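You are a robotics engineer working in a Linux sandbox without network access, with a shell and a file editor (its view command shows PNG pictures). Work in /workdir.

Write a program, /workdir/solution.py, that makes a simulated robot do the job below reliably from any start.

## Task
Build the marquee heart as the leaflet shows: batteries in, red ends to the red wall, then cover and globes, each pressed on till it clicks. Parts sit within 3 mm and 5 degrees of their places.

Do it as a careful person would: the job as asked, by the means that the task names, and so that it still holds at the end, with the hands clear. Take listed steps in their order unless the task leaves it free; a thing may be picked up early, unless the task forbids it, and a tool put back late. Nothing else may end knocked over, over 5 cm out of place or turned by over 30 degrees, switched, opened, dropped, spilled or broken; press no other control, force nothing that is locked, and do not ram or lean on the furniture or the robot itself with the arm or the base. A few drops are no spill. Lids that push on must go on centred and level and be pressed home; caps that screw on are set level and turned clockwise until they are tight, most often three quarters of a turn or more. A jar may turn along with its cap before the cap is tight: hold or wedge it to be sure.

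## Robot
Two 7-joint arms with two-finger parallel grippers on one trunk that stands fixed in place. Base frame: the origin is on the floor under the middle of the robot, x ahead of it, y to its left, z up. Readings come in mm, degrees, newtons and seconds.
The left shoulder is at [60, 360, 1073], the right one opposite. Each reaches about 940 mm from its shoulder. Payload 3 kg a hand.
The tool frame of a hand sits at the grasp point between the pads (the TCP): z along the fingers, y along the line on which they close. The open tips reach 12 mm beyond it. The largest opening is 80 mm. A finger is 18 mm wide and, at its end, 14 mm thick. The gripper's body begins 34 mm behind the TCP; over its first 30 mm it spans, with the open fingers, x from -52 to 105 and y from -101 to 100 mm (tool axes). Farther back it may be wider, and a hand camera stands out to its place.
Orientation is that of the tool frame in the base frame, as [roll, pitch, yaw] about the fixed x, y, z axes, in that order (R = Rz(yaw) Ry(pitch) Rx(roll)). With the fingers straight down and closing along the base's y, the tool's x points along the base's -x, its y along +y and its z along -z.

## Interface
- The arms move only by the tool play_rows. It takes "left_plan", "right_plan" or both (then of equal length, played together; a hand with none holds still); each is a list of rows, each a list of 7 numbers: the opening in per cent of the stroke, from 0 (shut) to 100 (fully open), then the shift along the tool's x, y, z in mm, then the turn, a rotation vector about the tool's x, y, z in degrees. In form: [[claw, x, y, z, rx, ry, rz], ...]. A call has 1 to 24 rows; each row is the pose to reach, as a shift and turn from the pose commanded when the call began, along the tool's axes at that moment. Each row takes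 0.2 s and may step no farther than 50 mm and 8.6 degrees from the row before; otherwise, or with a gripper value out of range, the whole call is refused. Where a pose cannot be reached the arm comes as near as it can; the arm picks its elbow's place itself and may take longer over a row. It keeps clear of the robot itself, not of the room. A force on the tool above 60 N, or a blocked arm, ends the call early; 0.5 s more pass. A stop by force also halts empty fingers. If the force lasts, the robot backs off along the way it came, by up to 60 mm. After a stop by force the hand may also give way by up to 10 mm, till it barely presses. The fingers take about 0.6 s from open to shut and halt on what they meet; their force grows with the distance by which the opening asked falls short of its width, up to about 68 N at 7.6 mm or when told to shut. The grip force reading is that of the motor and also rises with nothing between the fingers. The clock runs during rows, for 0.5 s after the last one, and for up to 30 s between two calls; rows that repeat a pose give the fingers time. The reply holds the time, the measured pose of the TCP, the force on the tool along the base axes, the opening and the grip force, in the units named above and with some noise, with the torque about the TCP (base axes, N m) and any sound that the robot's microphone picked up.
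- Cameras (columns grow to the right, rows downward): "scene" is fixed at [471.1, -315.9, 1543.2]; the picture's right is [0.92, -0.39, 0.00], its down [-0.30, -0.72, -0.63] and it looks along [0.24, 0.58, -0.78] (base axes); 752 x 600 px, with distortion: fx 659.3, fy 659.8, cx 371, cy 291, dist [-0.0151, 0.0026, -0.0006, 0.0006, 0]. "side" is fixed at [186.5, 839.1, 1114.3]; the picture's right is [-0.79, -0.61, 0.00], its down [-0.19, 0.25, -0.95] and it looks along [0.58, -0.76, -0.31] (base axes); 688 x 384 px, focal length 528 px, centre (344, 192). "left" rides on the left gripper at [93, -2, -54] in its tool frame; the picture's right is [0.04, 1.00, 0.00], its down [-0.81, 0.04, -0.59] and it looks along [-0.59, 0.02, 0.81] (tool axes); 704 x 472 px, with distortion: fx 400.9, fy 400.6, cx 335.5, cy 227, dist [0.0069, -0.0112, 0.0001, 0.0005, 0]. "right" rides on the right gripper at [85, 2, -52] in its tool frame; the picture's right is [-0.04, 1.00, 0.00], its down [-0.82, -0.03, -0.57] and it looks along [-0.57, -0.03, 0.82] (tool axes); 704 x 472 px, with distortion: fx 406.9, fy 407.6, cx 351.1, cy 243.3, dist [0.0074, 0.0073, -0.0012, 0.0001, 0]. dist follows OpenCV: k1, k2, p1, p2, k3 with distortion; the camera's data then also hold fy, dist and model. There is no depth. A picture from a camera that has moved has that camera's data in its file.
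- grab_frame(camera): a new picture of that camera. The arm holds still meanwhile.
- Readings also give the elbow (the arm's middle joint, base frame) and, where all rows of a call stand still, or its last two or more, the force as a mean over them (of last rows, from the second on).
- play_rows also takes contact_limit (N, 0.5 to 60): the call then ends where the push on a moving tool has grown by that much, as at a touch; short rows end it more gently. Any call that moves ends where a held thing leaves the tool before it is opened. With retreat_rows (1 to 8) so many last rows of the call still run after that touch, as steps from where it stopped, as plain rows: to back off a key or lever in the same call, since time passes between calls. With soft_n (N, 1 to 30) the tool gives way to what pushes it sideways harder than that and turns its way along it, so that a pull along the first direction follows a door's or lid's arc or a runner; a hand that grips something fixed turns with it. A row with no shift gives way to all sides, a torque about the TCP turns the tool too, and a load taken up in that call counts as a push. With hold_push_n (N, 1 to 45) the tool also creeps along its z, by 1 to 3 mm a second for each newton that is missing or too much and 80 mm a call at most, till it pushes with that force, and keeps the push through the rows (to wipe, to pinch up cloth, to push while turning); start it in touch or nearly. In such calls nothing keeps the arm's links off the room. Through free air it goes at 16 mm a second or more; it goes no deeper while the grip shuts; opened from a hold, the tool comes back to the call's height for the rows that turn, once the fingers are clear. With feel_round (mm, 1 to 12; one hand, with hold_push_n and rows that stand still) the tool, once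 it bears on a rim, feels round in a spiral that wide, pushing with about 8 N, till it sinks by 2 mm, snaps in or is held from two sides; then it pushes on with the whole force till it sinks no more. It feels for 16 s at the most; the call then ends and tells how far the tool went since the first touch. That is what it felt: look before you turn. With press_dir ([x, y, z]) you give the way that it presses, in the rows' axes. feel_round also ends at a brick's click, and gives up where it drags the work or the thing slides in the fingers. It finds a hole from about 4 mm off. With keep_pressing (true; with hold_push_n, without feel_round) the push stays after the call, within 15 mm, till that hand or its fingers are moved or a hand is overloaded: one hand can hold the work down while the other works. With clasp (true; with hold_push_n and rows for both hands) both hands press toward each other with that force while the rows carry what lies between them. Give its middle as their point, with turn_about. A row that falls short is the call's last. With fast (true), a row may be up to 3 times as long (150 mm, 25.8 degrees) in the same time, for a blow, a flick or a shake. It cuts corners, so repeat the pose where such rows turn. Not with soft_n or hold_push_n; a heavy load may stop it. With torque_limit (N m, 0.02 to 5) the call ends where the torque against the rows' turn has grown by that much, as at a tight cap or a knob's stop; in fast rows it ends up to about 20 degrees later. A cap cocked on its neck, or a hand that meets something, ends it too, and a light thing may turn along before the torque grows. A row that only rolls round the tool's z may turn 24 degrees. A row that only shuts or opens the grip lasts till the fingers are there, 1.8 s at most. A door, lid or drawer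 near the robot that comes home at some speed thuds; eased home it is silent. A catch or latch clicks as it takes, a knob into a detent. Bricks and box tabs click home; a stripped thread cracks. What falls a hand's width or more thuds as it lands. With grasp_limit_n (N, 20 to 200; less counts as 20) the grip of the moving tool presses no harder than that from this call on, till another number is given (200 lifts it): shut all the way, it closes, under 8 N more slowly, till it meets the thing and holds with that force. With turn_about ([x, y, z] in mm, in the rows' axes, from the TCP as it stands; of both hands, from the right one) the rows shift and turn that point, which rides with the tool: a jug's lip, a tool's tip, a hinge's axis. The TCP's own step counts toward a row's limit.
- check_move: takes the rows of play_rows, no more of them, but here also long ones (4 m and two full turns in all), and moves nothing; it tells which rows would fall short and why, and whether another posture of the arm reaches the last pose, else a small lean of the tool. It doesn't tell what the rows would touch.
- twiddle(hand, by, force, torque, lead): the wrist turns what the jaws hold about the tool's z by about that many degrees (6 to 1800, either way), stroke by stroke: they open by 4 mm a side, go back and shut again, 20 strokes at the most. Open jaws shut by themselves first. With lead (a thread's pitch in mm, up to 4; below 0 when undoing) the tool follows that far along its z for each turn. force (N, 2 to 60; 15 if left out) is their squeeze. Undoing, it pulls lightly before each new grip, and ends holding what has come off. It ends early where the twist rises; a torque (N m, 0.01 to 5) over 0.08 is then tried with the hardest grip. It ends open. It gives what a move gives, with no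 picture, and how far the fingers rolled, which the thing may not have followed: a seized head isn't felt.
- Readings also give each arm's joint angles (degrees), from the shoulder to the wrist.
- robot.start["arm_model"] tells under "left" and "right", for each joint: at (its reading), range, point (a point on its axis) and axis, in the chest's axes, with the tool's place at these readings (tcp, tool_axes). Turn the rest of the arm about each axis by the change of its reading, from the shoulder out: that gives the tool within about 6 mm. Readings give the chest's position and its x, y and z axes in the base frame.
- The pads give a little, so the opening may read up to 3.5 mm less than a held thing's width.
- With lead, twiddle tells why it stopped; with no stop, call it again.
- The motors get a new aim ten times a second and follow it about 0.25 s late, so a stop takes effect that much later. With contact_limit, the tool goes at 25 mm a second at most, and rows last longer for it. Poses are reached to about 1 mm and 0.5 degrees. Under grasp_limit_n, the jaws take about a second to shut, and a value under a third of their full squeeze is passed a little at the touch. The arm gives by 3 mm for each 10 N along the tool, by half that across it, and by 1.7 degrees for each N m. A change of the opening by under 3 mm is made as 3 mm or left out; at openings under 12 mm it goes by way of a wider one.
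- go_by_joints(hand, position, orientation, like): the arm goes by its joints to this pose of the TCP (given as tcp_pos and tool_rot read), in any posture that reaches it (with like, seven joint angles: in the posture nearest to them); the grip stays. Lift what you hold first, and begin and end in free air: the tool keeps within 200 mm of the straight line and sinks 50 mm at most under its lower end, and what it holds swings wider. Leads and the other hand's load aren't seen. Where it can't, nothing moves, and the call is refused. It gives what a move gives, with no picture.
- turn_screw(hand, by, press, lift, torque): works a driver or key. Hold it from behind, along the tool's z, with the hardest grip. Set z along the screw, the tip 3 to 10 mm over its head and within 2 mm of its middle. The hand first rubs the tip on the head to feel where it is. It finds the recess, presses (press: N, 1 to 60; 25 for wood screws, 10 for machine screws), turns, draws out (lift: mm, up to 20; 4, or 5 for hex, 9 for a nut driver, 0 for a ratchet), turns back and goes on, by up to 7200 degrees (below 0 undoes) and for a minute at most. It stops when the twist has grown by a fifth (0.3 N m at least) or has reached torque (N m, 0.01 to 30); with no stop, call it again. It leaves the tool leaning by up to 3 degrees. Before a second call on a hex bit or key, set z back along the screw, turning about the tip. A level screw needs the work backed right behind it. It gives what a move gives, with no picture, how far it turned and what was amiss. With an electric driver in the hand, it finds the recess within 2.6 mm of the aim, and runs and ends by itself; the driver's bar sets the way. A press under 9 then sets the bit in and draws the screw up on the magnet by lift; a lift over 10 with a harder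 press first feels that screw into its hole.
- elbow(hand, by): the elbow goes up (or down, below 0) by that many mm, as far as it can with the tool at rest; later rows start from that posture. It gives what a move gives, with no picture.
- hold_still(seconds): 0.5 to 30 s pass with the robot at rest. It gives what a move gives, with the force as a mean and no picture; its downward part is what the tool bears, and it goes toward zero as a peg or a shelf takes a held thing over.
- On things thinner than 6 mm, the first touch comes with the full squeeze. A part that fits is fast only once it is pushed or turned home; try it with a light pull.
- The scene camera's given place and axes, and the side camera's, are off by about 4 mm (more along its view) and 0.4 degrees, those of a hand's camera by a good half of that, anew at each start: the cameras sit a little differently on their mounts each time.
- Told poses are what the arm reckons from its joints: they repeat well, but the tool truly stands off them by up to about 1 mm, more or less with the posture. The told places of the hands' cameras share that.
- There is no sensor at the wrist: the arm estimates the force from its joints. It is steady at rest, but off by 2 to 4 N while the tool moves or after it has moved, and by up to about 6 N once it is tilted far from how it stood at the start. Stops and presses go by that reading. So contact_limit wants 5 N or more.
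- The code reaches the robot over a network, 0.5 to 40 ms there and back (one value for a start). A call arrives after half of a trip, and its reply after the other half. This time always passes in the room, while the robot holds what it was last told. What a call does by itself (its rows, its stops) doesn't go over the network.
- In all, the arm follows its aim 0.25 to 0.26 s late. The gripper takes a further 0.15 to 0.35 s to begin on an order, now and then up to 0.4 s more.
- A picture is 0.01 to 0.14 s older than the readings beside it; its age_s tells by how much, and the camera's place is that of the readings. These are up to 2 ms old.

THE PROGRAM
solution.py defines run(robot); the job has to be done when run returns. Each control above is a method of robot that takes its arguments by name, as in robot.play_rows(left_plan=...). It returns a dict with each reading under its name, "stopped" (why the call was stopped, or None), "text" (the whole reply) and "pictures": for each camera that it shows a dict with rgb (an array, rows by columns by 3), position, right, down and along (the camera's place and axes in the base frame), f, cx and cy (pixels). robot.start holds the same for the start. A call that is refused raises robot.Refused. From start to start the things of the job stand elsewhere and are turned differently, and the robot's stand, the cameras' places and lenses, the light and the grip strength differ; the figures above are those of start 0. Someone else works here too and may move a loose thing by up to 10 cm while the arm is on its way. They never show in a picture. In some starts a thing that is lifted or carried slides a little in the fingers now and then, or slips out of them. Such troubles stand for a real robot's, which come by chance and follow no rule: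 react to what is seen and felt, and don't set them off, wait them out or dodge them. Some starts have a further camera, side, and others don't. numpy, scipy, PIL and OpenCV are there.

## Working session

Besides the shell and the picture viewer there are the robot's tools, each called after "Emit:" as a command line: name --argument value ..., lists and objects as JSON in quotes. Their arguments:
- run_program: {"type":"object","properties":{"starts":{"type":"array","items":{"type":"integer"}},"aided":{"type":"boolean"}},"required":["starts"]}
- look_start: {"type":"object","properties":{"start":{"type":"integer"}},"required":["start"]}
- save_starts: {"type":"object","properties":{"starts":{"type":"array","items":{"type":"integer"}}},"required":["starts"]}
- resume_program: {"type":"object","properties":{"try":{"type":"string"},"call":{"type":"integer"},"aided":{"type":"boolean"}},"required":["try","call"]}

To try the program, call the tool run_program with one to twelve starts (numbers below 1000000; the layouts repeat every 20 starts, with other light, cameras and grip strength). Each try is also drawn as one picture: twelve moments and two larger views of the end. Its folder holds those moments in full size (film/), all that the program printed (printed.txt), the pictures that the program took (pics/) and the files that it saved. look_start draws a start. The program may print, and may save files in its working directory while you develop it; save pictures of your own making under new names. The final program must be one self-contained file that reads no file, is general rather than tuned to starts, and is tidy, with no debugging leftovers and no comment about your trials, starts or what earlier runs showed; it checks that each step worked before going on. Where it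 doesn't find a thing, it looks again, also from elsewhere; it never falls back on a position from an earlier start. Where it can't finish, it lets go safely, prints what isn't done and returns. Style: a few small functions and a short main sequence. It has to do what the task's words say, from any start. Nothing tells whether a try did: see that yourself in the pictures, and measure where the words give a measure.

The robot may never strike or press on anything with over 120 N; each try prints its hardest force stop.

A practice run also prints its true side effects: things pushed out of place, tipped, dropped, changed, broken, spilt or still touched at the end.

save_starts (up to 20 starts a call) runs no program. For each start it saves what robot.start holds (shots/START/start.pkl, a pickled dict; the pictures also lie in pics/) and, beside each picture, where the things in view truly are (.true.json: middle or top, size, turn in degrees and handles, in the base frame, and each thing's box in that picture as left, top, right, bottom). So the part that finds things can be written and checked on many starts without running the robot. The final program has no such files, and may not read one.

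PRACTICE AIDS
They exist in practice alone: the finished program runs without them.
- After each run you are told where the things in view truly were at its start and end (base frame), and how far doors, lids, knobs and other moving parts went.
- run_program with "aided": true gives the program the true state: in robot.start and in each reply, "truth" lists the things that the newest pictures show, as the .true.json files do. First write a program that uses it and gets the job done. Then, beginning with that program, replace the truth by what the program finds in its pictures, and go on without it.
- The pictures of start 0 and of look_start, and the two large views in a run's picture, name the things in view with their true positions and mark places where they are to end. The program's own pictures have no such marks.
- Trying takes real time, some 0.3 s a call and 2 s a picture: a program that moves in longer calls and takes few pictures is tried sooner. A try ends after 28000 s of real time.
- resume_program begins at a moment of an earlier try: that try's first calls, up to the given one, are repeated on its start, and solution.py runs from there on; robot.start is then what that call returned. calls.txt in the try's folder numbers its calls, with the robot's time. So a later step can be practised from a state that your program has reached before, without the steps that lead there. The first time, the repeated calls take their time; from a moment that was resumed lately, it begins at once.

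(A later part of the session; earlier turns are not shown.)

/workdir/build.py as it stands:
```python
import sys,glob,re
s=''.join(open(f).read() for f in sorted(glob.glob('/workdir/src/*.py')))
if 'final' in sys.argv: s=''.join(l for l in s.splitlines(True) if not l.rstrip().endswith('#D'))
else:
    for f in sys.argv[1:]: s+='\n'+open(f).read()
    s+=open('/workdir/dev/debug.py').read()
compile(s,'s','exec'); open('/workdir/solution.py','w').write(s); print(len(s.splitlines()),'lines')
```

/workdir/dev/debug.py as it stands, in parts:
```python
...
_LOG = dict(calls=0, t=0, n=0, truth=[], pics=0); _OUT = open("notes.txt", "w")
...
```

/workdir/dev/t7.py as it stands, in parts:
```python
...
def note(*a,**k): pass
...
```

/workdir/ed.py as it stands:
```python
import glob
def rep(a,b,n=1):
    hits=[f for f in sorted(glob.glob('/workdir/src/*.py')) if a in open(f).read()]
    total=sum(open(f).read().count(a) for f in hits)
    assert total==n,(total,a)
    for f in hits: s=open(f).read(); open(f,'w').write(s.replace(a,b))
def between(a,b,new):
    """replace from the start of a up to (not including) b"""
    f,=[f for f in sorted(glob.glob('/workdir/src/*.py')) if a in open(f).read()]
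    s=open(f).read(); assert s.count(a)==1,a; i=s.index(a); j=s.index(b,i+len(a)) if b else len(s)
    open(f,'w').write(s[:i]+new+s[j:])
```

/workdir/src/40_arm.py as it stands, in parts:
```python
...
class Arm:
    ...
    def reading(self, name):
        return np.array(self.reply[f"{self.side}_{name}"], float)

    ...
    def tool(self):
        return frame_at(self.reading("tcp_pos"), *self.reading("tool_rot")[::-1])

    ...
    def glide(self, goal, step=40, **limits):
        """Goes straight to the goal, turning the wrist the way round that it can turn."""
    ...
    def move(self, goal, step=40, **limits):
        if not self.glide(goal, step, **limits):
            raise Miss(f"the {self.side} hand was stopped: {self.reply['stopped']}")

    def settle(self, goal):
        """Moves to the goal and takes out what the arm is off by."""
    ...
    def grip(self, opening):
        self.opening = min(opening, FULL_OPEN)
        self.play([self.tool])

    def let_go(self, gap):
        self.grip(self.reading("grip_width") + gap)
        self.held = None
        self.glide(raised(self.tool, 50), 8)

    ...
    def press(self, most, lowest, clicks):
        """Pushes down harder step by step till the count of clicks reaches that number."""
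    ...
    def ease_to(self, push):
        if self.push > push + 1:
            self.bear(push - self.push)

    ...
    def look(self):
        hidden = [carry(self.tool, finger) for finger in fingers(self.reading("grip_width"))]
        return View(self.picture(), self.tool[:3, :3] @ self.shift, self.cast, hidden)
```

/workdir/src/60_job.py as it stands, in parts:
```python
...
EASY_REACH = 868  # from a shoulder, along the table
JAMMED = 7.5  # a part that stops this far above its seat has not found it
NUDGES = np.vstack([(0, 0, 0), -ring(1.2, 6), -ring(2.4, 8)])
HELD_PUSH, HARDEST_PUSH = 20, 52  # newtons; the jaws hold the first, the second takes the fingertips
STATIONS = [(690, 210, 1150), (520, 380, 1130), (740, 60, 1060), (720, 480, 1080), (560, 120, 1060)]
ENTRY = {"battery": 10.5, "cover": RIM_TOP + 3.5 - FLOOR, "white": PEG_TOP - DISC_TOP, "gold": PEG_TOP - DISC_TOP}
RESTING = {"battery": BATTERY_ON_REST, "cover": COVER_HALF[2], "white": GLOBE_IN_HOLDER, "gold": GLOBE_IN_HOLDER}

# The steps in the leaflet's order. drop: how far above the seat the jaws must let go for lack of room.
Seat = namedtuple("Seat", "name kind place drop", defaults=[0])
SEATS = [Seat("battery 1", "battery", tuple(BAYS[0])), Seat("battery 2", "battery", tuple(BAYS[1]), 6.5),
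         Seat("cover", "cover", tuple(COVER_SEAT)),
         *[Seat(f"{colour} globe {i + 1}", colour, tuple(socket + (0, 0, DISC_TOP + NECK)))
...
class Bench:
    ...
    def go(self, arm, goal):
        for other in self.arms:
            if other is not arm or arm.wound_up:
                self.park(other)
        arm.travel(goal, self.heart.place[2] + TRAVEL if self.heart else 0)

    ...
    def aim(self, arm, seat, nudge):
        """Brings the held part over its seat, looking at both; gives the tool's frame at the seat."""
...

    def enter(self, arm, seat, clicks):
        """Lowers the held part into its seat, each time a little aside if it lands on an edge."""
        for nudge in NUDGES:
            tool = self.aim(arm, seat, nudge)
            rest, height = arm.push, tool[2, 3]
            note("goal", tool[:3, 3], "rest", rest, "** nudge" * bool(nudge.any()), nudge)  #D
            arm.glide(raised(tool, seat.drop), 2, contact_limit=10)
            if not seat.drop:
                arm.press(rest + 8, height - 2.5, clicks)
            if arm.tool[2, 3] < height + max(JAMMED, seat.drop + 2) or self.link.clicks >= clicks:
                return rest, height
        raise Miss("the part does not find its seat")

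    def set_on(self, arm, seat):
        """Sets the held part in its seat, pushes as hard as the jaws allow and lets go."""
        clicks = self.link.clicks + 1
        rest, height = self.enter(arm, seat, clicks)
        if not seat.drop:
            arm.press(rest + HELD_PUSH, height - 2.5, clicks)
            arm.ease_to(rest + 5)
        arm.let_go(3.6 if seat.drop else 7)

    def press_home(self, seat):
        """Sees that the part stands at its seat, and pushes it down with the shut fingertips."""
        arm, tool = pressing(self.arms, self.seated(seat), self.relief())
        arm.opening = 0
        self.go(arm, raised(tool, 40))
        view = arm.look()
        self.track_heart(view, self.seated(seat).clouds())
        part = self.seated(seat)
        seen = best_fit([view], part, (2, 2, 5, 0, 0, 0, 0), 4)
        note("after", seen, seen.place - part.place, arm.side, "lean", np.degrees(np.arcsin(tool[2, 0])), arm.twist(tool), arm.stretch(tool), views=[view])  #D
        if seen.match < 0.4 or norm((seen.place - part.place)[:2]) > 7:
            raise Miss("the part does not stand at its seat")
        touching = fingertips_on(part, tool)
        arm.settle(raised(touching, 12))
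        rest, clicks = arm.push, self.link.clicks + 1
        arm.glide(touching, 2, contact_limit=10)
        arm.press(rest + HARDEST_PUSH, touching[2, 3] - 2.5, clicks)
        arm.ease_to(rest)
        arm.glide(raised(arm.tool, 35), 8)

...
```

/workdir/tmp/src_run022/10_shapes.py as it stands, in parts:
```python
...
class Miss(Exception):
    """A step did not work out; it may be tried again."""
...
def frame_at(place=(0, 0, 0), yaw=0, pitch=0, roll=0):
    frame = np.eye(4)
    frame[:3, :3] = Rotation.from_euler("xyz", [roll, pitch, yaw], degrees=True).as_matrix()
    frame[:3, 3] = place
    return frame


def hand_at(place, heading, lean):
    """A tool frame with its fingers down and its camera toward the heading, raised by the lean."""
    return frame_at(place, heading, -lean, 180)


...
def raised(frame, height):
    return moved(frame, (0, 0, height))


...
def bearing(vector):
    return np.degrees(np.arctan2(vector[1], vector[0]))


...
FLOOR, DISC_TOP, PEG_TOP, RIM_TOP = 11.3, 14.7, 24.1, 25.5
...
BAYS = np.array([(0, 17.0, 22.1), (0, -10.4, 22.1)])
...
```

View /workdir/tmp/a.png

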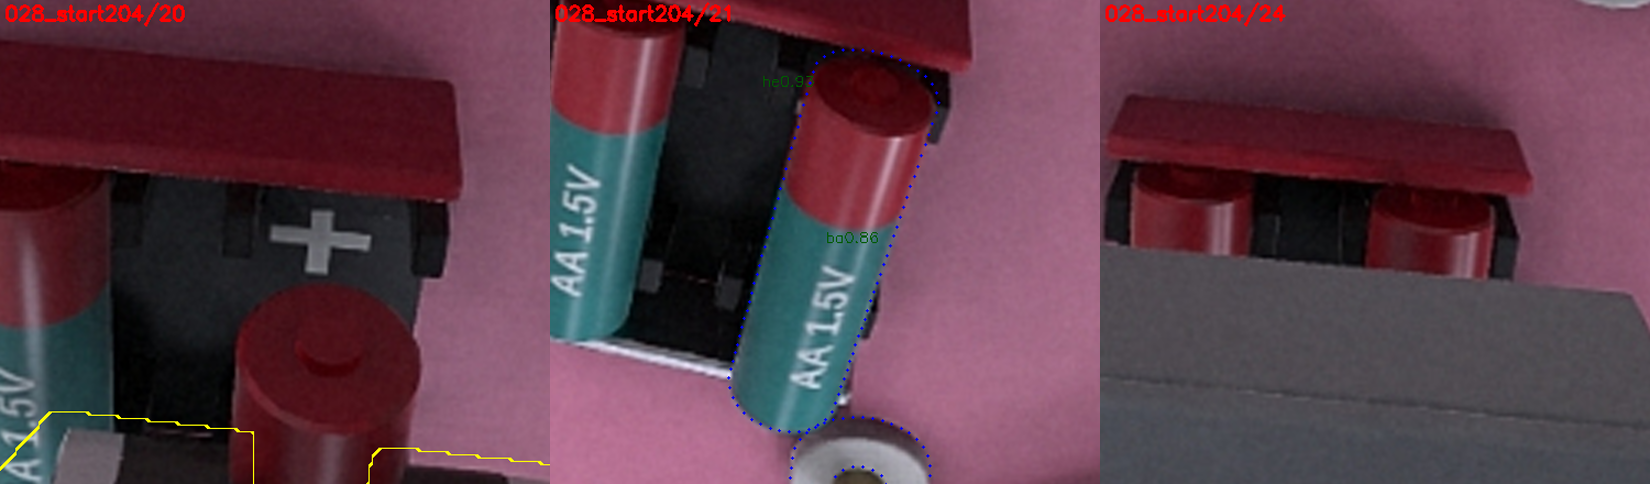

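View /workdir/runs/028_start228/film.png

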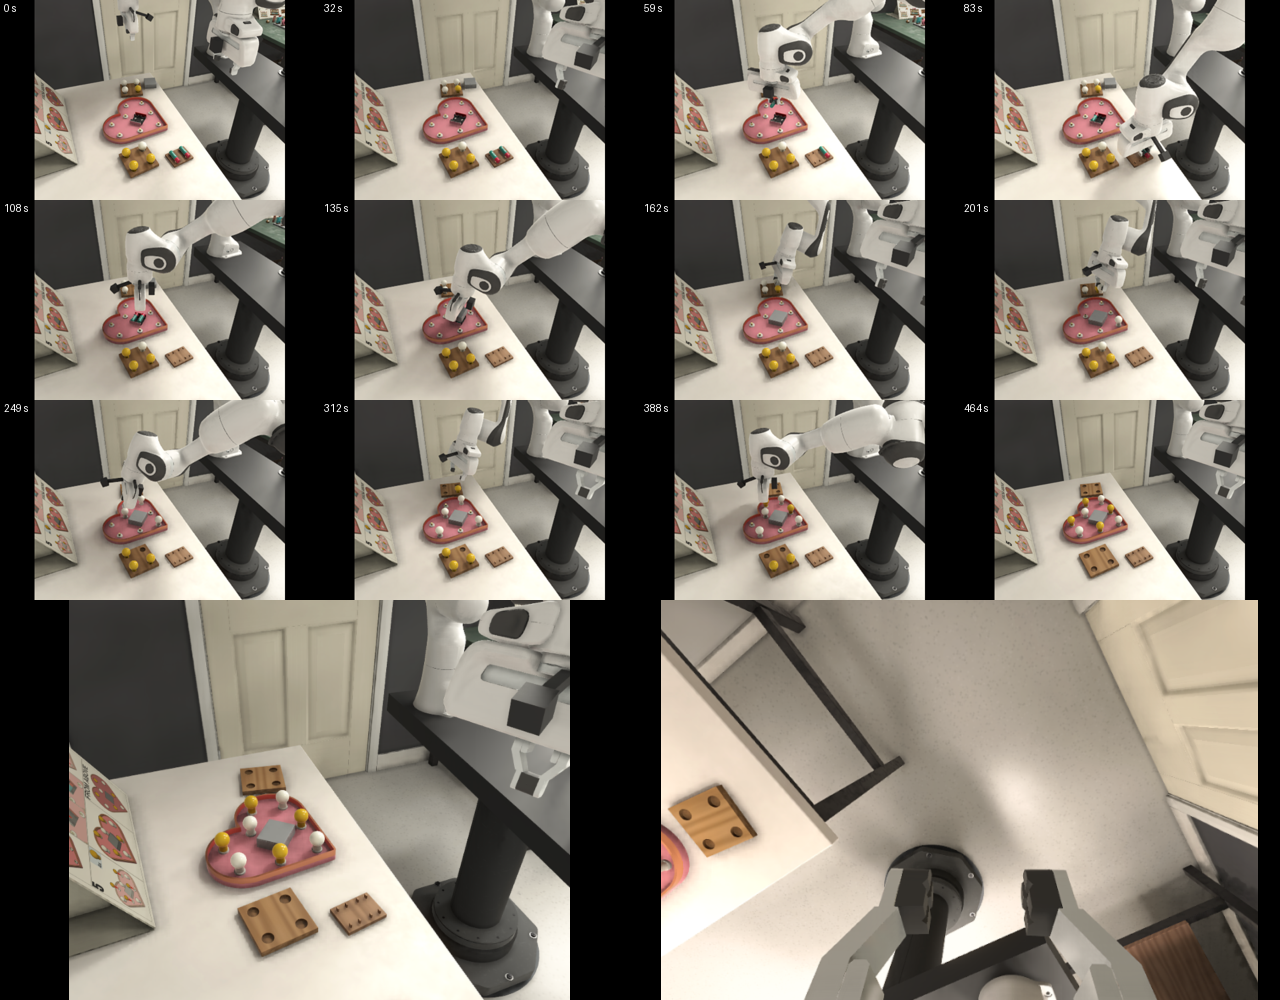

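```bash
cd /workdir && cat > dev/m9.py <<'EOF'
def run(robot):
    b = Bench(robot); A = b.arms[1]; A.opening = 0
    first = A.tool
    for turn, lean in ((0, 0), (80, 35)):
        A.move(hand_at(first[:3, 3] + (0, 0, 10), bearing(first[:, 0]) + turn, -lean) @ frame_at((-10 * (lean == 0), 0, 0)))
        note("x", views=[A.look()])
        print([{k: v for k, v in t.items() if k != 'box'} for t in _LOG['truth'] if t['name'] == 'battery'])
EOF
python3 build.py dev/m9.py
```

```text
1108 lines
```

Emit:
resume_program --try "028_start204" --call 93 --aided true

```text
start 204: the program ran to its end; ended at 121 s after 4 calls; force stops 0; side effects: none; picture: runs/029_start204/film.png
truly, at the start (base frame, mm): battery middle [618.0, 28.0, 745.0], turned -137.0 degrees; battery middle [645.0, -1.0, 745.0], turned -137.0 degrees; battery cover middle [485.0, -454.0, 741.0], turned 81.0 degrees; white globe middle [748.0, 53.0, 755.0], turned -92.0 degrees; white globe middle [760.0, -4.0, 755.0], turned -25.0 degrees; white globe middle [806.0, 65.0, 755.0], turned -39.0 degrees; white globe middle [817.0, 7.0, 755.0], turned -91.0 degrees; gold globe middle [632.0, -410.0, 755.0], turned 20.0 degrees; gold globe middle [634.0, -468.0, 755.0], turned 17.0 degrees; gold globe middle [691.0, -408.0, 755.0], turned -31.0 degrees; gold globe middle [693.0, -466.0, 755.0], turned -35.0 degrees; battery rest middle [631.0, 14.0, 738.0], turned -137.0 degrees; globe holder middle [783.0, 30.0, 736.0], turned -79.0 degrees; globe holder middle [662.0, -438.0, 736.0], turned -88.0 degrees; marquee heart middle [668.0, -207.0, 743.0], turned -55.0 degrees; sugar tin middle [784.0, 264.0, 739.0], turned -125.0 degrees
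truly, at the end (base frame, mm): battery middle [687.0, -195.0, 752.0], turned -54.0 degrees; battery middle [665.0, -211.0, 754.0], turned -54.0 degrees; battery cover middle [485.0, -454.0, 741.0], turned 81.0 degrees; white globe middle [748.0, 53.0, 755.0], turned -92.0 degrees; white globe middle [760.0, -4.0, 755.0], turned -25.0 degrees; white globe middle [806.0, 65.0, 755.0], turned -39.0 degrees; white globe middle [817.0, 7.0, 755.0], turned -91.0 degrees; gold globe middle [632.0, -410.0, 755.0], turned 20.0 degrees; gold globe middle [634.0, -468.0, 755.0], turned 17.0 degrees; gold globe middle [691.0, -408.0, 755.0], turned -31.0 degrees; gold globe middle [693.0, -466.0, 755.0], turned -35.0 degrees; marquee heart middle [673.0, -205.0, 743.0], turned -55.0 degrees; battery rest middle [632.0, 13.0, 738.0], turned -137.0 degrees; globe holder middle [662.0, -438.0, 736.0], turned -88.0 degrees; globe holder middle [783.0, 30.0, 736.0], turned -79.0 degrees; leaflet middle [992.0, -328.0, 863.0], turned -120.0 degrees
truly, parts that move: pink mailer front wall turns from 90 (shut) to 0 (open) degrees: 0 at the start, 0 to 0 on the way, 0 at the end; pink mailer left front ear turns from 90 (shut) to 0 (open) degrees: -0 at the start, -0 to -0 on the way, -0 at the end; pink mailer right front ear turns from 90 (shut) to 0 (open) degrees: -0 at the start, -0 to -0 on the way, -0 at the end
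[{'name': 'battery', 'centre': [687.0, -195.0, 752.0], 'size': [48.0, 14.0, 14.0], 'yaw': -54.0, 'tilt': 5, 'foot_top_z': [745.0, 760.0]}, {'name': 'battery', 'centre': [665.0, -211.0, 754.0], 'size': [48.0, 14.0, 14.0], 'yaw': -54.0, 'tilt': 11, 'foot_top_z': [746.0, 762.0]}]
[{'name': 'battery', 'centre': [687.0, -195.0, 752.0], 'size': [48.0, 14.0, 14.0], 'yaw': -54.0, 'tilt': 5, 'foot_top_z': [745.0, 760.0]}, {'name': 'battery', 'centre': [665.0, -211.0, 754.0], 'size': [48.0, 14.0, 14.0], 'yaw': -54.0, 'tilt': 11, 'foot_top_z': [746.0, 762.0]}]
```

```bash
cd /workdir && python3 dev/v.py 029_start204 2 1.2 1:2n:340:300 2:2n:340:330
```

```text
(no output)
```

View /workdir/tmp/a.png

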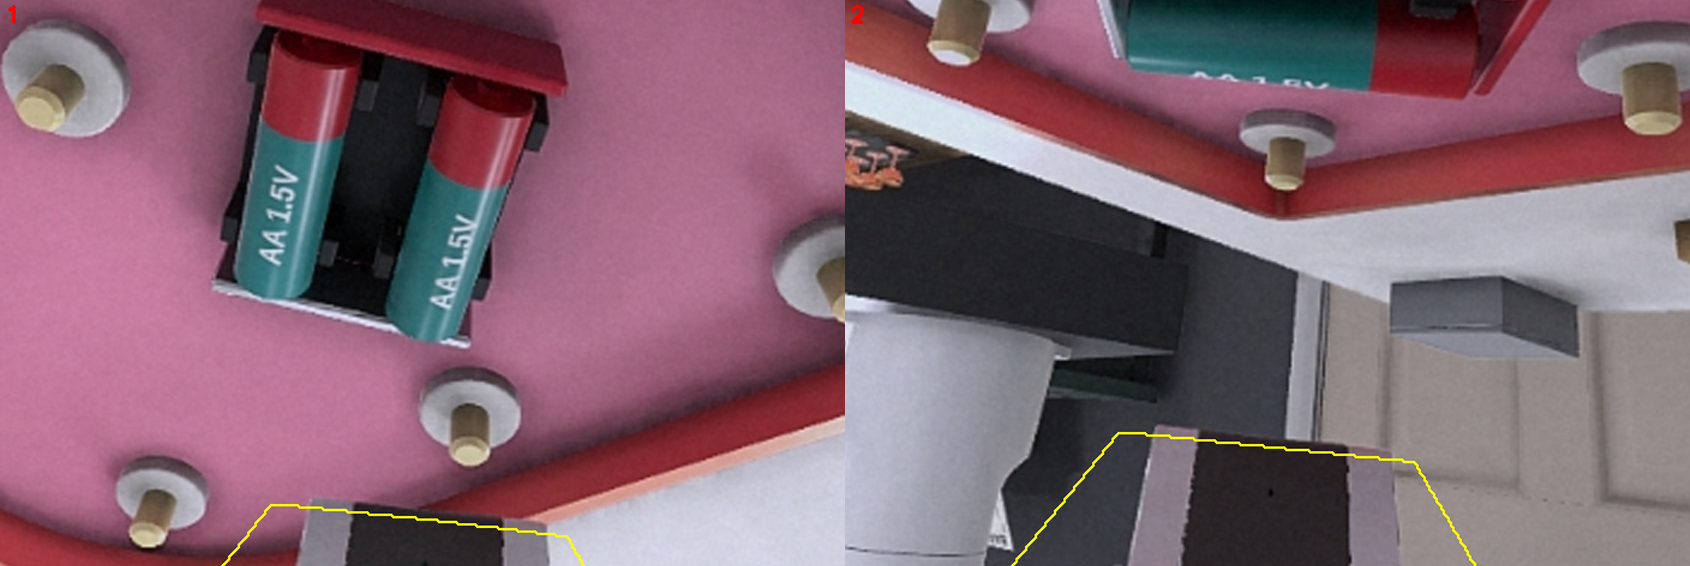

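```bash
cd /workdir && cat > dev/m9.py <<'EOF'
def run(robot):
    b = Bench(robot); A = b.arms[1]; A.opening = 0
    def show(tag):
        note("x", views=[A.look()])
        print(tag, A.tool[:3, 3], A.reading("grip_width"), A.reading("wrist_force"), [(t['centre'], t.get('tilt')) for t in _LOG['truth'] if t['name'] in ('battery', 'marquee heart')], A.reply.get('heard'))
    show('start')
    A.grip(15.8); show('open')
    A.glide(raised(A.tool, 3), 8); show('up3')
    A.glide(raised(A.tool, 7), 8); show('up10')
EOF
python3 build.py dev/m9.py
```

```text
1110 lines
```

Emit:
resume_program --try "028_start204" --call 81 --aided true

```text
start 204: the program ran to its end; ended at 106 s after 7 calls; force stops 0; side effects: mh cell1 is still touched; picture: runs/030_start204/film.png
truly, at the start (base frame, mm): battery middle [618.0, 28.0, 745.0], turned -137.0 degrees; battery middle [645.0, -1.0, 745.0], turned -137.0 degrees; battery cover middle [485.0, -454.0, 741.0], turned 81.0 degrees; white globe middle [748.0, 53.0, 755.0], turned -92.0 degrees; white globe middle [760.0, -4.0, 755.0], turned -25.0 degrees; white globe middle [806.0, 65.0, 755.0], turned -39.0 degrees; white globe middle [817.0, 7.0, 755.0], turned -91.0 degrees; gold globe middle [632.0, -410.0, 755.0], turned 20.0 degrees; gold globe middle [634.0, -468.0, 755.0], turned 17.0 degrees; gold globe middle [691.0, -408.0, 755.0], turned -31.0 degrees; gold globe middle [693.0, -466.0, 755.0], turned -35.0 degrees; battery rest middle [631.0, 14.0, 738.0], turned -137.0 degrees; globe holder middle [783.0, 30.0, 736.0], turned -79.0 degrees; globe holder middle [662.0, -438.0, 736.0], turned -88.0 degrees; marquee heart middle [668.0, -207.0, 743.0], turned -55.0 degrees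; sugar tin middle [784.0, 264.0, 739.0], turned -125.0 degrees
truly, at the end (base frame, mm): battery middle [687.0, -195.0, 752.0], turned -54.0 degrees; battery middle [664.0, -211.0, 758.0], turned -54.0 degrees; battery cover middle [485.0, -454.0, 741.0], turned 81.0 degrees; white globe middle [748.0, 53.0, 755.0], turned -92.0 degrees; white globe middle [760.0, -4.0, 755.0], turned -25.0 degrees; white globe middle [806.0, 65.0, 755.0], turned -39.0 degrees; white globe middle [817.0, 7.0, 755.0], turned -91.0 degrees; gold globe middle [632.0, -410.0, 755.0], turned 20.0 degrees; gold globe middle [634.0, -468.0, 755.0], turned 17.0 degrees; gold globe middle [691.0, -408.0, 755.0], turned -31.0 degrees; gold globe middle [693.0, -466.0, 755.0], turned -35.0 degrees; marquee heart middle [673.0, -205.0, 743.0], turned -55.0 degrees; globe holder middle [662.0, -438.0, 736.0], turned -88.0 degrees; battery rest middle [632.0, 13.0, 738.0], turned -137.0 degrees; globe holder middle [783.0, 30.0, 736.0], turned -79.0 degrees; leaflet middle [992.0, -328.0, 863.0], turned -120.0 degrees
truly, parts that move: pink mailer front wall turns from 90 (shut) to 0 (open) degrees: 0 at the start, 0 to 0 on the way, 0 at the end; pink mailer left front ear turns from 90 (shut) to 0 (open) degrees: -0 at the start, -0 to -0 on the way, -0 at the end; pink mailer right front ear turns from 90 (shut) to 0 (open) degrees: -0 at the start, -0 to -0 on the way, -0 at the end
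start [ 659.9 -214.1  767.7] 12.2 [-0.1  0.1  0. ] [([682.0, -198.0, 752.0], 3), ([660.0, -214.0, 759.0], 3), ([668.0, -208.0, 743.0], 0)] None
open [ 659.9 -214.   767.7] 16.1 [ 0.5 -0.5  0.1] [([687.0, -195.0, 752.0], 5), ([661.0, -214.0, 759.0], 0), ([673.0, -205.0, 743.0], 0)] None
up3 [ 660.  -213.9  770.6] 16.1 [ 2.1  0.7 -1.1] [([687.0, -195.0, 752.0], 5), ([661.0, -213.0, 759.0], 1), ([673.0, -205.0, 743.0], 0)] None
up10 [ 659.9 -213.6  777.1] 16.1 [ 1.9 -0.8 -1.8] [([687.0, -195.0, 752.0], 5), ([664.0, -211.0, 758.0], 7), ([673.0, -205.0, 743.0], 0)] None
```

```bash
cd /workdir && python3 dev/v.py 030_start204 2 1.1 1:2n:340:330 2:2n:340:330 3:2n:340:330 4:2n:340:330
```

```text
(no output)
```

View /workdir/tmp/a.png

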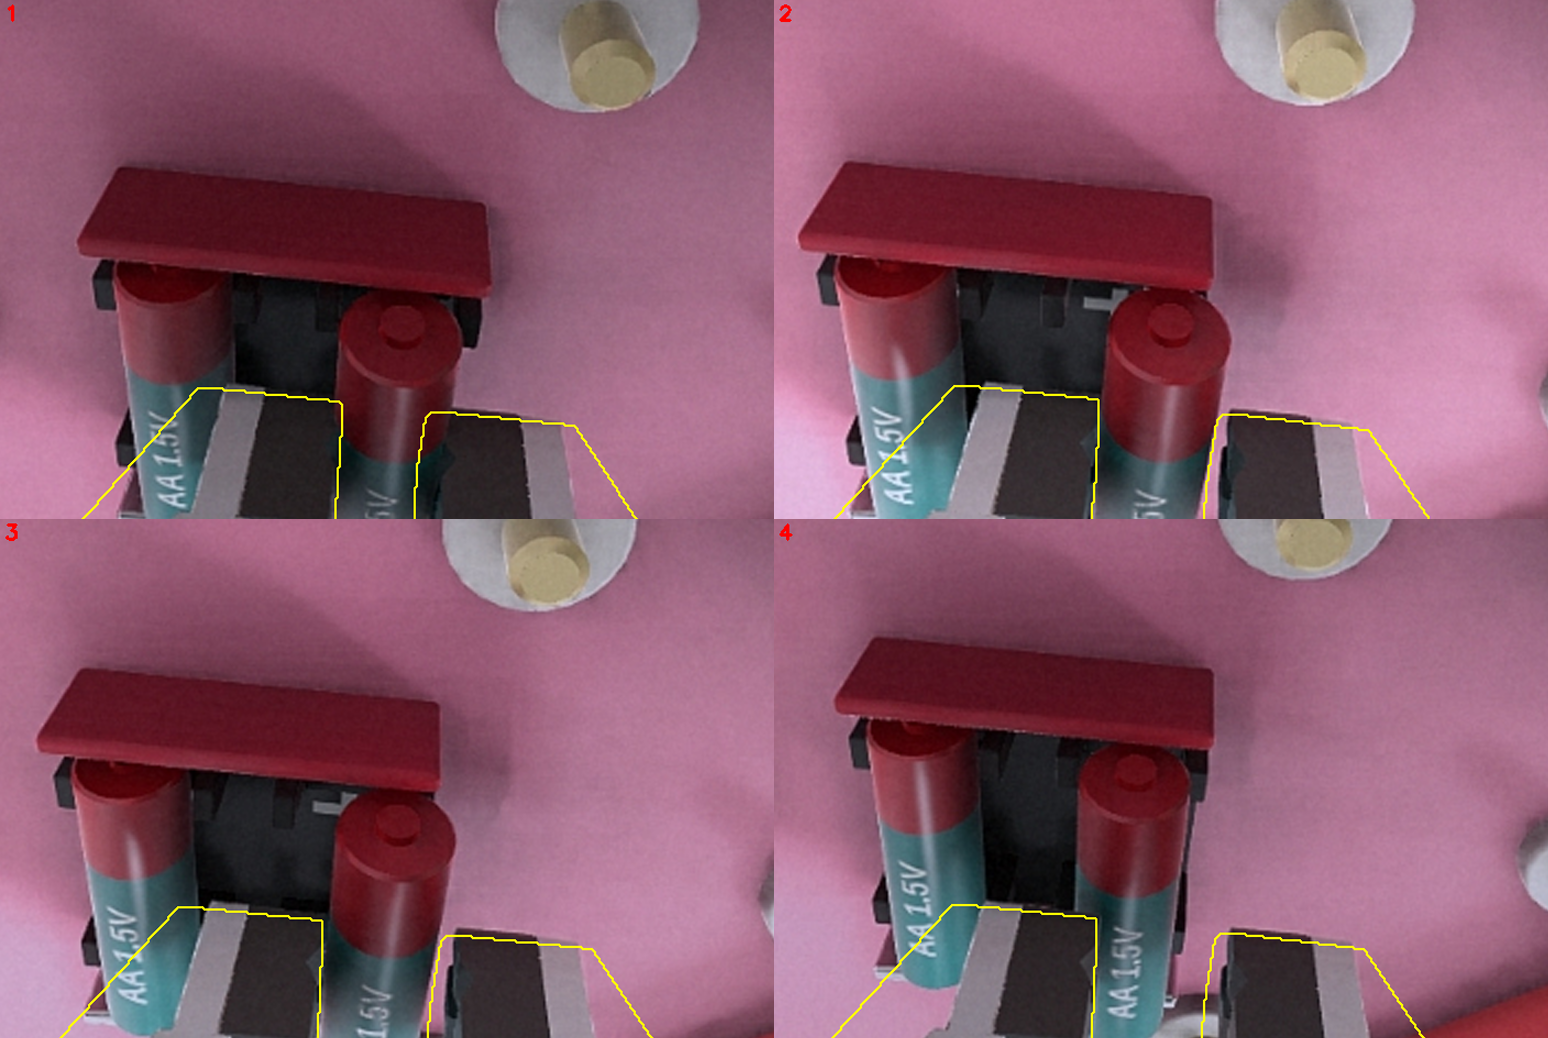

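```bash
cd /workdir && cat > dev/m9.py <<'EOF'
def run(robot):
    b = Bench(robot); A = b.arms[1]; A.opening = 0
    def show(tag):
        note("x", views=[A.look()])
        print(tag, A.tool[:3, 3], A.reading("grip_width"), A.reading("grip_force"), [(t['centre'], t.get('tilt')) for t in _LOG['truth'] if t['name'] in ('battery', 'marquee heart')], A.reply.get('heard'))
    A.grip(12.4); show('ease')
    A.grip(15.6); show('open')
    A.glide(raised(A.tool, 20), 8); show('up')
EOF
python3 build.py dev/m9.py
```

```text
1109 lines
```

Emit:
resume_program --try "028_start204" --call 81 --aided true

```text
start 204: the program ran to its end; ended at 107 s after 6 calls; force stops 0; side effects: the hand isn't clear of mh cell1; picture: runs/031_start204/film.png
truly, at the start (base frame, mm): battery middle [618.0, 28.0, 745.0], turned -137.0 degrees; battery middle [645.0, -1.0, 745.0], turned -137.0 degrees; battery cover middle [485.0, -454.0, 741.0], turned 81.0 degrees; white globe middle [748.0, 53.0, 755.0], turned -92.0 degrees; white globe middle [760.0, -4.0, 755.0], turned -25.0 degrees; white globe middle [806.0, 65.0, 755.0], turned -39.0 degrees; white globe middle [817.0, 7.0, 755.0], turned -91.0 degrees; gold globe middle [632.0, -410.0, 755.0], turned 20.0 degrees; gold globe middle [634.0, -468.0, 755.0], turned 17.0 degrees; gold globe middle [691.0, -408.0, 755.0], turned -31.0 degrees; gold globe middle [693.0, -466.0, 755.0], turned -35.0 degrees; battery rest middle [631.0, 14.0, 738.0], turned -137.0 degrees; globe holder middle [783.0, 30.0, 736.0], turned -79.0 degrees; globe holder middle [662.0, -438.0, 736.0], turned -88.0 degrees; marquee heart middle [668.0, -207.0, 743.0], turned -55.0 degrees; sugar tin middle [784.0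, 264.0, 739.0], turned -125.0 degrees
truly, at the end (base frame, mm): battery middle [687.0, -195.0, 752.0], turned -54.0 degrees; battery middle [664.0, -211.0, 759.0], turned -53.0 degrees; battery cover middle [485.0, -454.0, 741.0], turned 81.0 degrees; white globe middle [748.0, 53.0, 755.0], turned -92.0 degrees; white globe middle [760.0, -4.0, 755.0], turned -25.0 degrees; white globe middle [806.0, 65.0, 755.0], turned -39.0 degrees; white globe middle [817.0, 7.0, 755.0], turned -91.0 degrees; gold globe middle [691.0, -408.0, 755.0], turned -31.0 degrees; gold globe middle [693.0, -466.0, 755.0], turned -35.0 degrees; marquee heart middle [672.0, -205.0, 743.0], turned -55.0 degrees; globe holder middle [662.0, -438.0, 736.0], turned -88.0 degrees; battery rest middle [632.0, 13.0, 738.0], turned -137.0 degrees; globe holder middle [783.0, 30.0, 736.0], turned -79.0 degrees; leaflet middle [992.0, -328.0, 863.0], turned -120.0 degrees; pink mailer left front ear middle [714.0, 514.0, 732.0], turned to -0.0 degrees (shut 90.0, open 0.0); pink mailer left inner wall middle [746.0, 634.0, 732.0], turned to -0.0 degrees (shut 90.0, open 0.0)
truly, parts that move: pink mailer left front ear turns from 90 (shut) to 0 (open) degrees: -0 at the start, -0 to -0 on the way, -0 at the end; pink mailer left inner wall turns from 90 (shut) to 0 (open) degrees: -0 at the start, -0 to -0 on the way, -0 at the end
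ease [ 659.8 -213.9  767.1] 12.7 14.2 [([687.0, -195.0, 752.0], 5), ([660.0, -214.0, 759.0], 2), ([672.0, -205.0, 743.0], 0)] None
open [ 659.8 -213.8  767.2] 15.4 0.2 [([687.0, -195.0, 752.0], 5), ([660.0, -214.0, 759.0], 10), ([672.0, -205.0, 743.0], 0)] None
up [ 659.6 -214.   787.5] 15.4 0.0 [([687.0, -195.0, 752.0], 5), ([664.0, -211.0, 759.0], 4), ([672.0, -205.0, 743.0], 0)] None
```

```bash
cd /workdir && sed -i "s/A.grip(12.4); show('ease')/A.play([A.tool] * 3, grasp_limit_n=20); show('ease')/" dev/m9.py && python3 build.py dev/m9.py
```

```text
1109 lines
```

Emit:
resume_program --try "028_start204" --call 81 --aided true

```text
start 204: the program ran to its end; ended at 107 s after 6 calls; force stops 0; side effects: the hand isn't clear of mh cell1; picture: runs/032_start204/film.png
truly, at the start (base frame, mm): battery middle [618.0, 28.0, 745.0], turned -137.0 degrees; battery middle [645.0, -1.0, 745.0], turned -137.0 degrees; battery cover middle [485.0, -454.0, 741.0], turned 81.0 degrees; white globe middle [748.0, 53.0, 755.0], turned -92.0 degrees; white globe middle [760.0, -4.0, 755.0], turned -25.0 degrees; white globe middle [806.0, 65.0, 755.0], turned -39.0 degrees; white globe middle [817.0, 7.0, 755.0], turned -91.0 degrees; gold globe middle [632.0, -410.0, 755.0], turned 20.0 degrees; gold globe middle [634.0, -468.0, 755.0], turned 17.0 degrees; gold globe middle [691.0, -408.0, 755.0], turned -31.0 degrees; gold globe middle [693.0, -466.0, 755.0], turned -35.0 degrees; battery rest middle [631.0, 14.0, 738.0], turned -137.0 degrees; globe holder middle [783.0, 30.0, 736.0], turned -79.0 degrees; globe holder middle [662.0, -438.0, 736.0], turned -88.0 degrees; marquee heart middle [668.0, -207.0, 743.0], turned -55.0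 degrees; sugar tin middle [784.0, 264.0, 739.0], turned -125.0 degrees
truly, at the end (base frame, mm): battery middle [688.0, -194.0, 752.0], turned -54.0 degrees; battery middle [665.0, -211.0, 759.0], turned -53.0 degrees; battery cover middle [485.0, -454.0, 741.0], turned 81.0 degrees; white globe middle [748.0, 53.0, 755.0], turned -92.0 degrees; white globe middle [760.0, -4.0, 755.0], turned -25.0 degrees; white globe middle [806.0, 65.0, 755.0], turned -39.0 degrees; white globe middle [817.0, 7.0, 755.0], turned -91.0 degrees; gold globe middle [691.0, -408.0, 755.0], turned -31.0 degrees; gold globe middle [693.0, -466.0, 755.0], turned -35.0 degrees; marquee heart middle [673.0, -205.0, 743.0], turned -55.0 degrees; globe holder middle [662.0, -438.0, 736.0], turned -88.0 degrees; battery rest middle [632.0, 13.0, 738.0], turned -137.0 degrees; globe holder middle [783.0, 30.0, 736.0], turned -79.0 degrees; leaflet middle [992.0, -328.0, 863.0], turned -120.0 degrees; pink mailer left front ear middle [714.0, 514.0, 732.0], turned to -0.0 degrees (shut 90.0, open 0.0); pink mailer left inner wall middle [746.0, 634.0, 732.0], turned to -0.0 degrees (shut 90.0, open 0.0)
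truly, parts that move: pink mailer left front ear turns from 90 (shut) to 0 (open) degrees: -0 at the start, -0 to -0 on the way, -0 at the end; pink mailer left inner wall turns from 90 (shut) to 0 (open) degrees: -0 at the start, -0 to -0 on the way, -0 at the end
ease [ 660.  -214.   767.7] 12.5 21.3 [([682.0, -198.0, 752.0], 3), ([660.0, -214.0, 759.0], 3), ([668.0, -208.0, 743.0], 0)] None
open [ 659.9 -213.9  767.7] 15.6 0.0 [([688.0, -194.0, 752.0], 5), ([660.0, -214.0, 759.0], 5), ([673.0, -205.0, 743.0], 0)] None
up [ 659.6 -213.9  787.6] 15.6 0.0 [([688.0, -194.0, 752.0], 5), ([665.0, -211.0, 759.0], 1), ([673.0, -205.0, 743.0], 0)] None
```

```bash
cd /workdir && sed -i "s/A.play(\[A.tool\] \* 3, grasp_limit_n=20); show('ease')/A.settle(raised(A.tool, 2.7)); show('ease')/" dev/m9.py && python3 build.py dev/m9.py
```

```text
1109 lines
```

Emit:
resume_program --try "028_start204" --call 81 --aided true

```text
start 204: the program ran to its end; ended at 106 s after 6 calls; force stops 0; side effects: the hand isn't clear of mh cell1; picture: runs/033_start204/film.png
truly, at the start (base frame, mm): battery middle [618.0, 28.0, 745.0], turned -137.0 degrees; battery middle [645.0, -1.0, 745.0], turned -137.0 degrees; battery cover middle [485.0, -454.0, 741.0], turned 81.0 degrees; white globe middle [748.0, 53.0, 755.0], turned -92.0 degrees; white globe middle [760.0, -4.0, 755.0], turned -25.0 degrees; white globe middle [806.0, 65.0, 755.0], turned -39.0 degrees; white globe middle [817.0, 7.0, 755.0], turned -91.0 degrees; gold globe middle [632.0, -410.0, 755.0], turned 20.0 degrees; gold globe middle [634.0, -468.0, 755.0], turned 17.0 degrees; gold globe middle [691.0, -408.0, 755.0], turned -31.0 degrees; gold globe middle [693.0, -466.0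, 755.0], turned -35.0 degrees; battery rest middle [631.0, 14.0, 738.0], turned -137.0 degrees; globe holder middle [783.0, 30.0, 736.0], turned -79.0 degrees; globe holder middle [662.0, -438.0, 736.0], turned -88.0 degrees; marquee heart middle [668.0, -207.0, 743.0], turned -55.0 degrees; sugar tin middle [784.0, 264.0, 739.0], turned -125.0 degrees
truly, at the end (base frame, mm): battery middle [684.0, -197.0, 752.0], turned -54.0 degrees; battery middle [661.0, -213.0, 759.0], turned -55.0 degrees; battery cover middle [485.0, -454.0, 741.0], turned 81.0 degrees; white globe middle [748.0, 53.0, 755.0], turned -92.0 degrees; white globe middle [760.0, -4.0, 755.0], turned -25.0 degrees; white globe middle [806.0, 65.0, 755.0], turned -39.0 degrees; white globe middle [817.0, 7.0, 755.0], turned -91.0 degrees; gold globe middle [693.0, -466.0, 755.0], turned -35.0 degrees; marquee heart middle [669.0, -208.0, 743.0], turned -55.0 degrees; globe holder middle [662.0, -438.0, 736.0], turned -88.0 degrees; battery rest middle [632.0, 13.0, 738.0], turned -137.0 degrees; globe holder middle [783.0, 30.0, 736.0], turned -79.0 degrees; leaflet middle [992.0, -328.0, 863.0], turned -120.0 degrees; pink mailer left front ear middle [714.0, 514.0, 732.0], turned to -0.0 degrees (shut 90.0, open 0.0); pink mailer left inner wall middle [746.0, 634.0, 732.0], turned to -0.0 degrees (shut 90.0, open 0.0)
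truly, parts that move: pink mailer left front ear turns from 90 (shut) to 0 (open) degrees: -0 at the start, -0 to -0 on the way, -0 at the end; pink mailer left inner wall turns from 90 (shut) to 0 (open) degrees: -0 at the start, -0 to -0 on the way, -0 at the end
ease [ 659.7 -214.   770.2] 12.2 48.1 [([682.0, -198.0, 752.0], 3), ([660.0, -214.0, 761.0], 3), ([668.0, -208.0, 743.0], 0)] None
open [ 660.  -213.8  770.2] 16.1 0.5 [([684.0, -197.0, 752.0], 8), ([661.0, -213.0, 759.0], 8), ([669.0, -208.0, 743.0], 0)] None
up [ 659.6 -214.2  789.6] 16.1 0.0 [([684.0, -197.0, 752.0], 8), ([661.0, -213.0, 759.0], 12), ([669.0, -208.0, 743.0], 0)] None
```

```bash
cd /workdir && python3 - <<'EOF'
from ed import *
between("# The steps in the leaflet's order.","         Seat(\"cover\"",'''# The steps in the leaflet's order. A cramped seat has no room for the fingers beside its part.
Seat = namedtuple("Seat", "name kind place cramped", defaults=[False])
SEATS = [Seat("battery 1", "battery", tuple(BAYS[0])), Seat("battery 2", "battery", tuple(BAYS[1]), True),
''')
between("    def enter(self","    def press_home",'''    def enter(self, arm, seat, clicks):
        """Lowers the held part into its seat, each time a little aside if it lands on an edge."""
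        for nudge in NUDGES:
            tool = self.aim(arm, seat, nudge)
            rest, height = arm.push, tool[2, 3]
            note("goal", tool[:3, 3], "rest", rest, "** nudge" * bool(nudge.any()), nudge)  #D
            arm.glide(raised(tool, ON_CLIPS * seat.cramped), 2, contact_limit=10)
            if not seat.cramped:
                arm.press(rest + 8, height - 2.5, clicks)
            if arm.tool[2, 3] < height + JAMMED[seat.kind] or self.link.clicks >= clicks:
                return rest, height
        raise Miss("the part does not find its seat")

    def set_on(self, arm, seat):
        """Sets the held part in its seat, pushes as hard as the jaws allow and lets go."""
        clicks = self.link.clicks + 1
        rest, height = self.enter(arm, seat, clicks)
        if seat.cramped:
            arm.settle(raised(arm.tool, 3.5))  # so that the opening jaw passes over the neighbour
        else:
            arm.press(rest + HELD_PUSH, height - 2.5, clicks)
            arm.ease_to(rest + 5)
        arm.let_go(3.6 if seat.cramped else 7)

''')
rep('''JAMMED = 7.5  # a part that stops this far above its seat has not found it
''','')
between('ENTRY = {','RESTING =','''# Heights above the seat: where a part comes to its mouth, above which it has not found it, and
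# where a battery rests before it is pressed.
ENTRY = {"battery": 10.5, "cover": RIM_TOP + 3.5 - FLOOR, "white": PEG_TOP - DISC_TOP, "gold": PEG_TOP - DISC_TOP}
JAMMED = {"battery": 8.5, "cover": 7.5, "white": 7.5, "gold": 7.5}
ON_CLIPS = 6.5
''')
EOF
python3 build.py; cat dev/t15.py | head -30; ls dev runs/015_start208; grep -v survey runs/015_start208/notes.txt | grep -E "drop" | cut -c1-160; cat runs/015_start208/printed.txt | cut -c1-400
```

```text
1105 lines
import glob,re,sys,numpy as np
pat=re.compile(r'c(\d+) t\S+ (\w) (\d+) \[(.*?)\] (.*?) ?-> \[(.*?)\] \[(.*?)\] \[(.*?)\] (\S+) j7 \S+ (.*)')
rows=[]
for d in sorted(glob.glob('runs/'+sys.argv[1]+'*')):
    try: L=open(d+'/moves.txt').read().splitlines()
    except: continue
    P=[m.groups() for m in map(pat.match,L) if m]
    N=[(int(l.split()[0][1:]),l.split(' == ')[1].split(' left')[0].split(' right')[0]) for l in open(d+'/notes.txt') if ' == ' in l]
    f=lambda s:np.array(s.split(),float)
    for a,b in zip(P,P[1:]):
        seat=([n for c,n in N if c<=int(b[0])] or [''])[-1]
        if 'globe' in seat and float(a[8])<float(sys.argv[2]) and f(a[7])[2]>4 and f(b[3])[3]>0:
            rows.append((d[5:],b[0],f(a[7])[2],f(b[7])[2],-f(a[6])[1],np.hypot(*(f(b[5])-f(a[5]))[:2]),(f(a[5])-f(b[5]))[2],'snap' in b[9],'limit' in b[9] or (f(a[5])-f(b[5]))[2]>5,float(b[8])))
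for lo in range(4,52,4):
    R=[r for r in rows if lo<=r[2]<lo+4]
    if R: print(lo,len(R),'snaps',sum(r[7] for r in R),'events',sum(r[8] for r in R),'drift med/max nosnap %.2f %.2f'%(np.median([r[5] for r in R if not r[7] and not r[8]] or [0]),max([r[5] for r in R if not r[7] and not r[8]] or [0])),'snap %.2f %.2f'%(np.median([r[5] for r in R if r[7]] or [0]),max([r[5] for r in R if r[7]] or [0])))
for r in rows:
    if r[5]>1.5 or r[8] or r[6]>2.2: print(*[f'{x:.1f}' if isinstance(x,float) else x for x in r])
dev:
base0.py
c1.py
cam.py
debug.py
fit0.py
m1.py
m2.py
m3.py
m4.py
m5.py
m6.py
m7.py
m8.py
m8_118.py
m8_214.py
m8_219.py
m8_225.py
m8_226.py
m9.py
mk8.py
sum.py
t1.py
t10.py
t11.py
t12.py
t13.py
t14.py
t15.py
t16.py
t17.py
t18.py
t2.py
t3.py
t4.py
t5.py
t6.py
t7.py
t8.py
t9.py
v.py
vv.py

runs/015_start208:
calls.txt
film
film.png
marks.pkl
moves.txt
notes.txt
pics
printed.txt
solution.py
views.pkl
c39 t54 drop white globe 1 0 0 [654.0 -122.2 803.6] #12
c57 t72 drop white globe 2 30 0 [715.1 -130.2 834.1] #15
c73 t95 drop white globe 3 50 0.15 [728.8 -33.9 853.0] #18
c90 t113 drop white globe 4 50 0.50 [780.8 232.6 854.0] #21
c109 t137 drop gold globe 1 10 0.02 [660.8 -58.0 814.8] #24
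c125 t158 drop gold globe 2 50 0 [795.1 308.4 852.9] #27
c142 t176 drop gold globe 3 50 0.80 [819.7 139.1 853.0] #30
c159 t195 drop gold globe 4 50 0.30 [721.6 280.3 852.9] #33
white globe 1 []
white globe 2 []
white globe 3 [('w', [785.0, -69.0, 753.0], 104)]
white globe 4 [('w', [792.0, 134.0, 763.0], 75), ('w', [785.0, -69.0, 753.0], 104)]
gold globe 1 []
gold globe 2 []
gold globe 3 [('w', [792.0, 134.0, 762.0], 76), ('w', [785.0, -69.0, 753.0], 104), ('g', [681.0, -79.0, 763.0], 75), ('g', [807.0, 164.0, 762.0], 76), ('g', [753.0, 348.0, 768.0], 158)]
gold globe 4 []
```

```bash
cd /workdir && python3 dev/t15.py '02[28]' 2
```

```text
4 35 snaps 0 events 0 drift med/max nosnap 0.22 0.81 snap 0.00 0.00
8 73 snaps 1 events 0 drift med/max nosnap 0.20 0.91 snap 0.42 0.42
12 28 snaps 5 events 0 drift med/max nosnap 0.22 0.92 snap 0.32 0.64
16 67 snaps 15 events 0 drift med/max nosnap 0.20 1.04 snap 0.45 0.85
20 34 snaps 7 events 0 drift med/max nosnap 0.30 1.20 snap 0.42 0.58
24 36 snaps 13 events 0 drift med/max nosnap 0.36 0.71 snap 0.58 1.20
28 36 snaps 31 events 0 drift med/max nosnap 0.45 0.99 snap 0.42 1.32
32 14 snaps 13 events 0 drift med/max nosnap 0.40 0.40 snap 0.22 0.94
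36 5 snaps 5 events 0 drift med/max nosnap 0.00 0.00 snap 0.51 1.17
```

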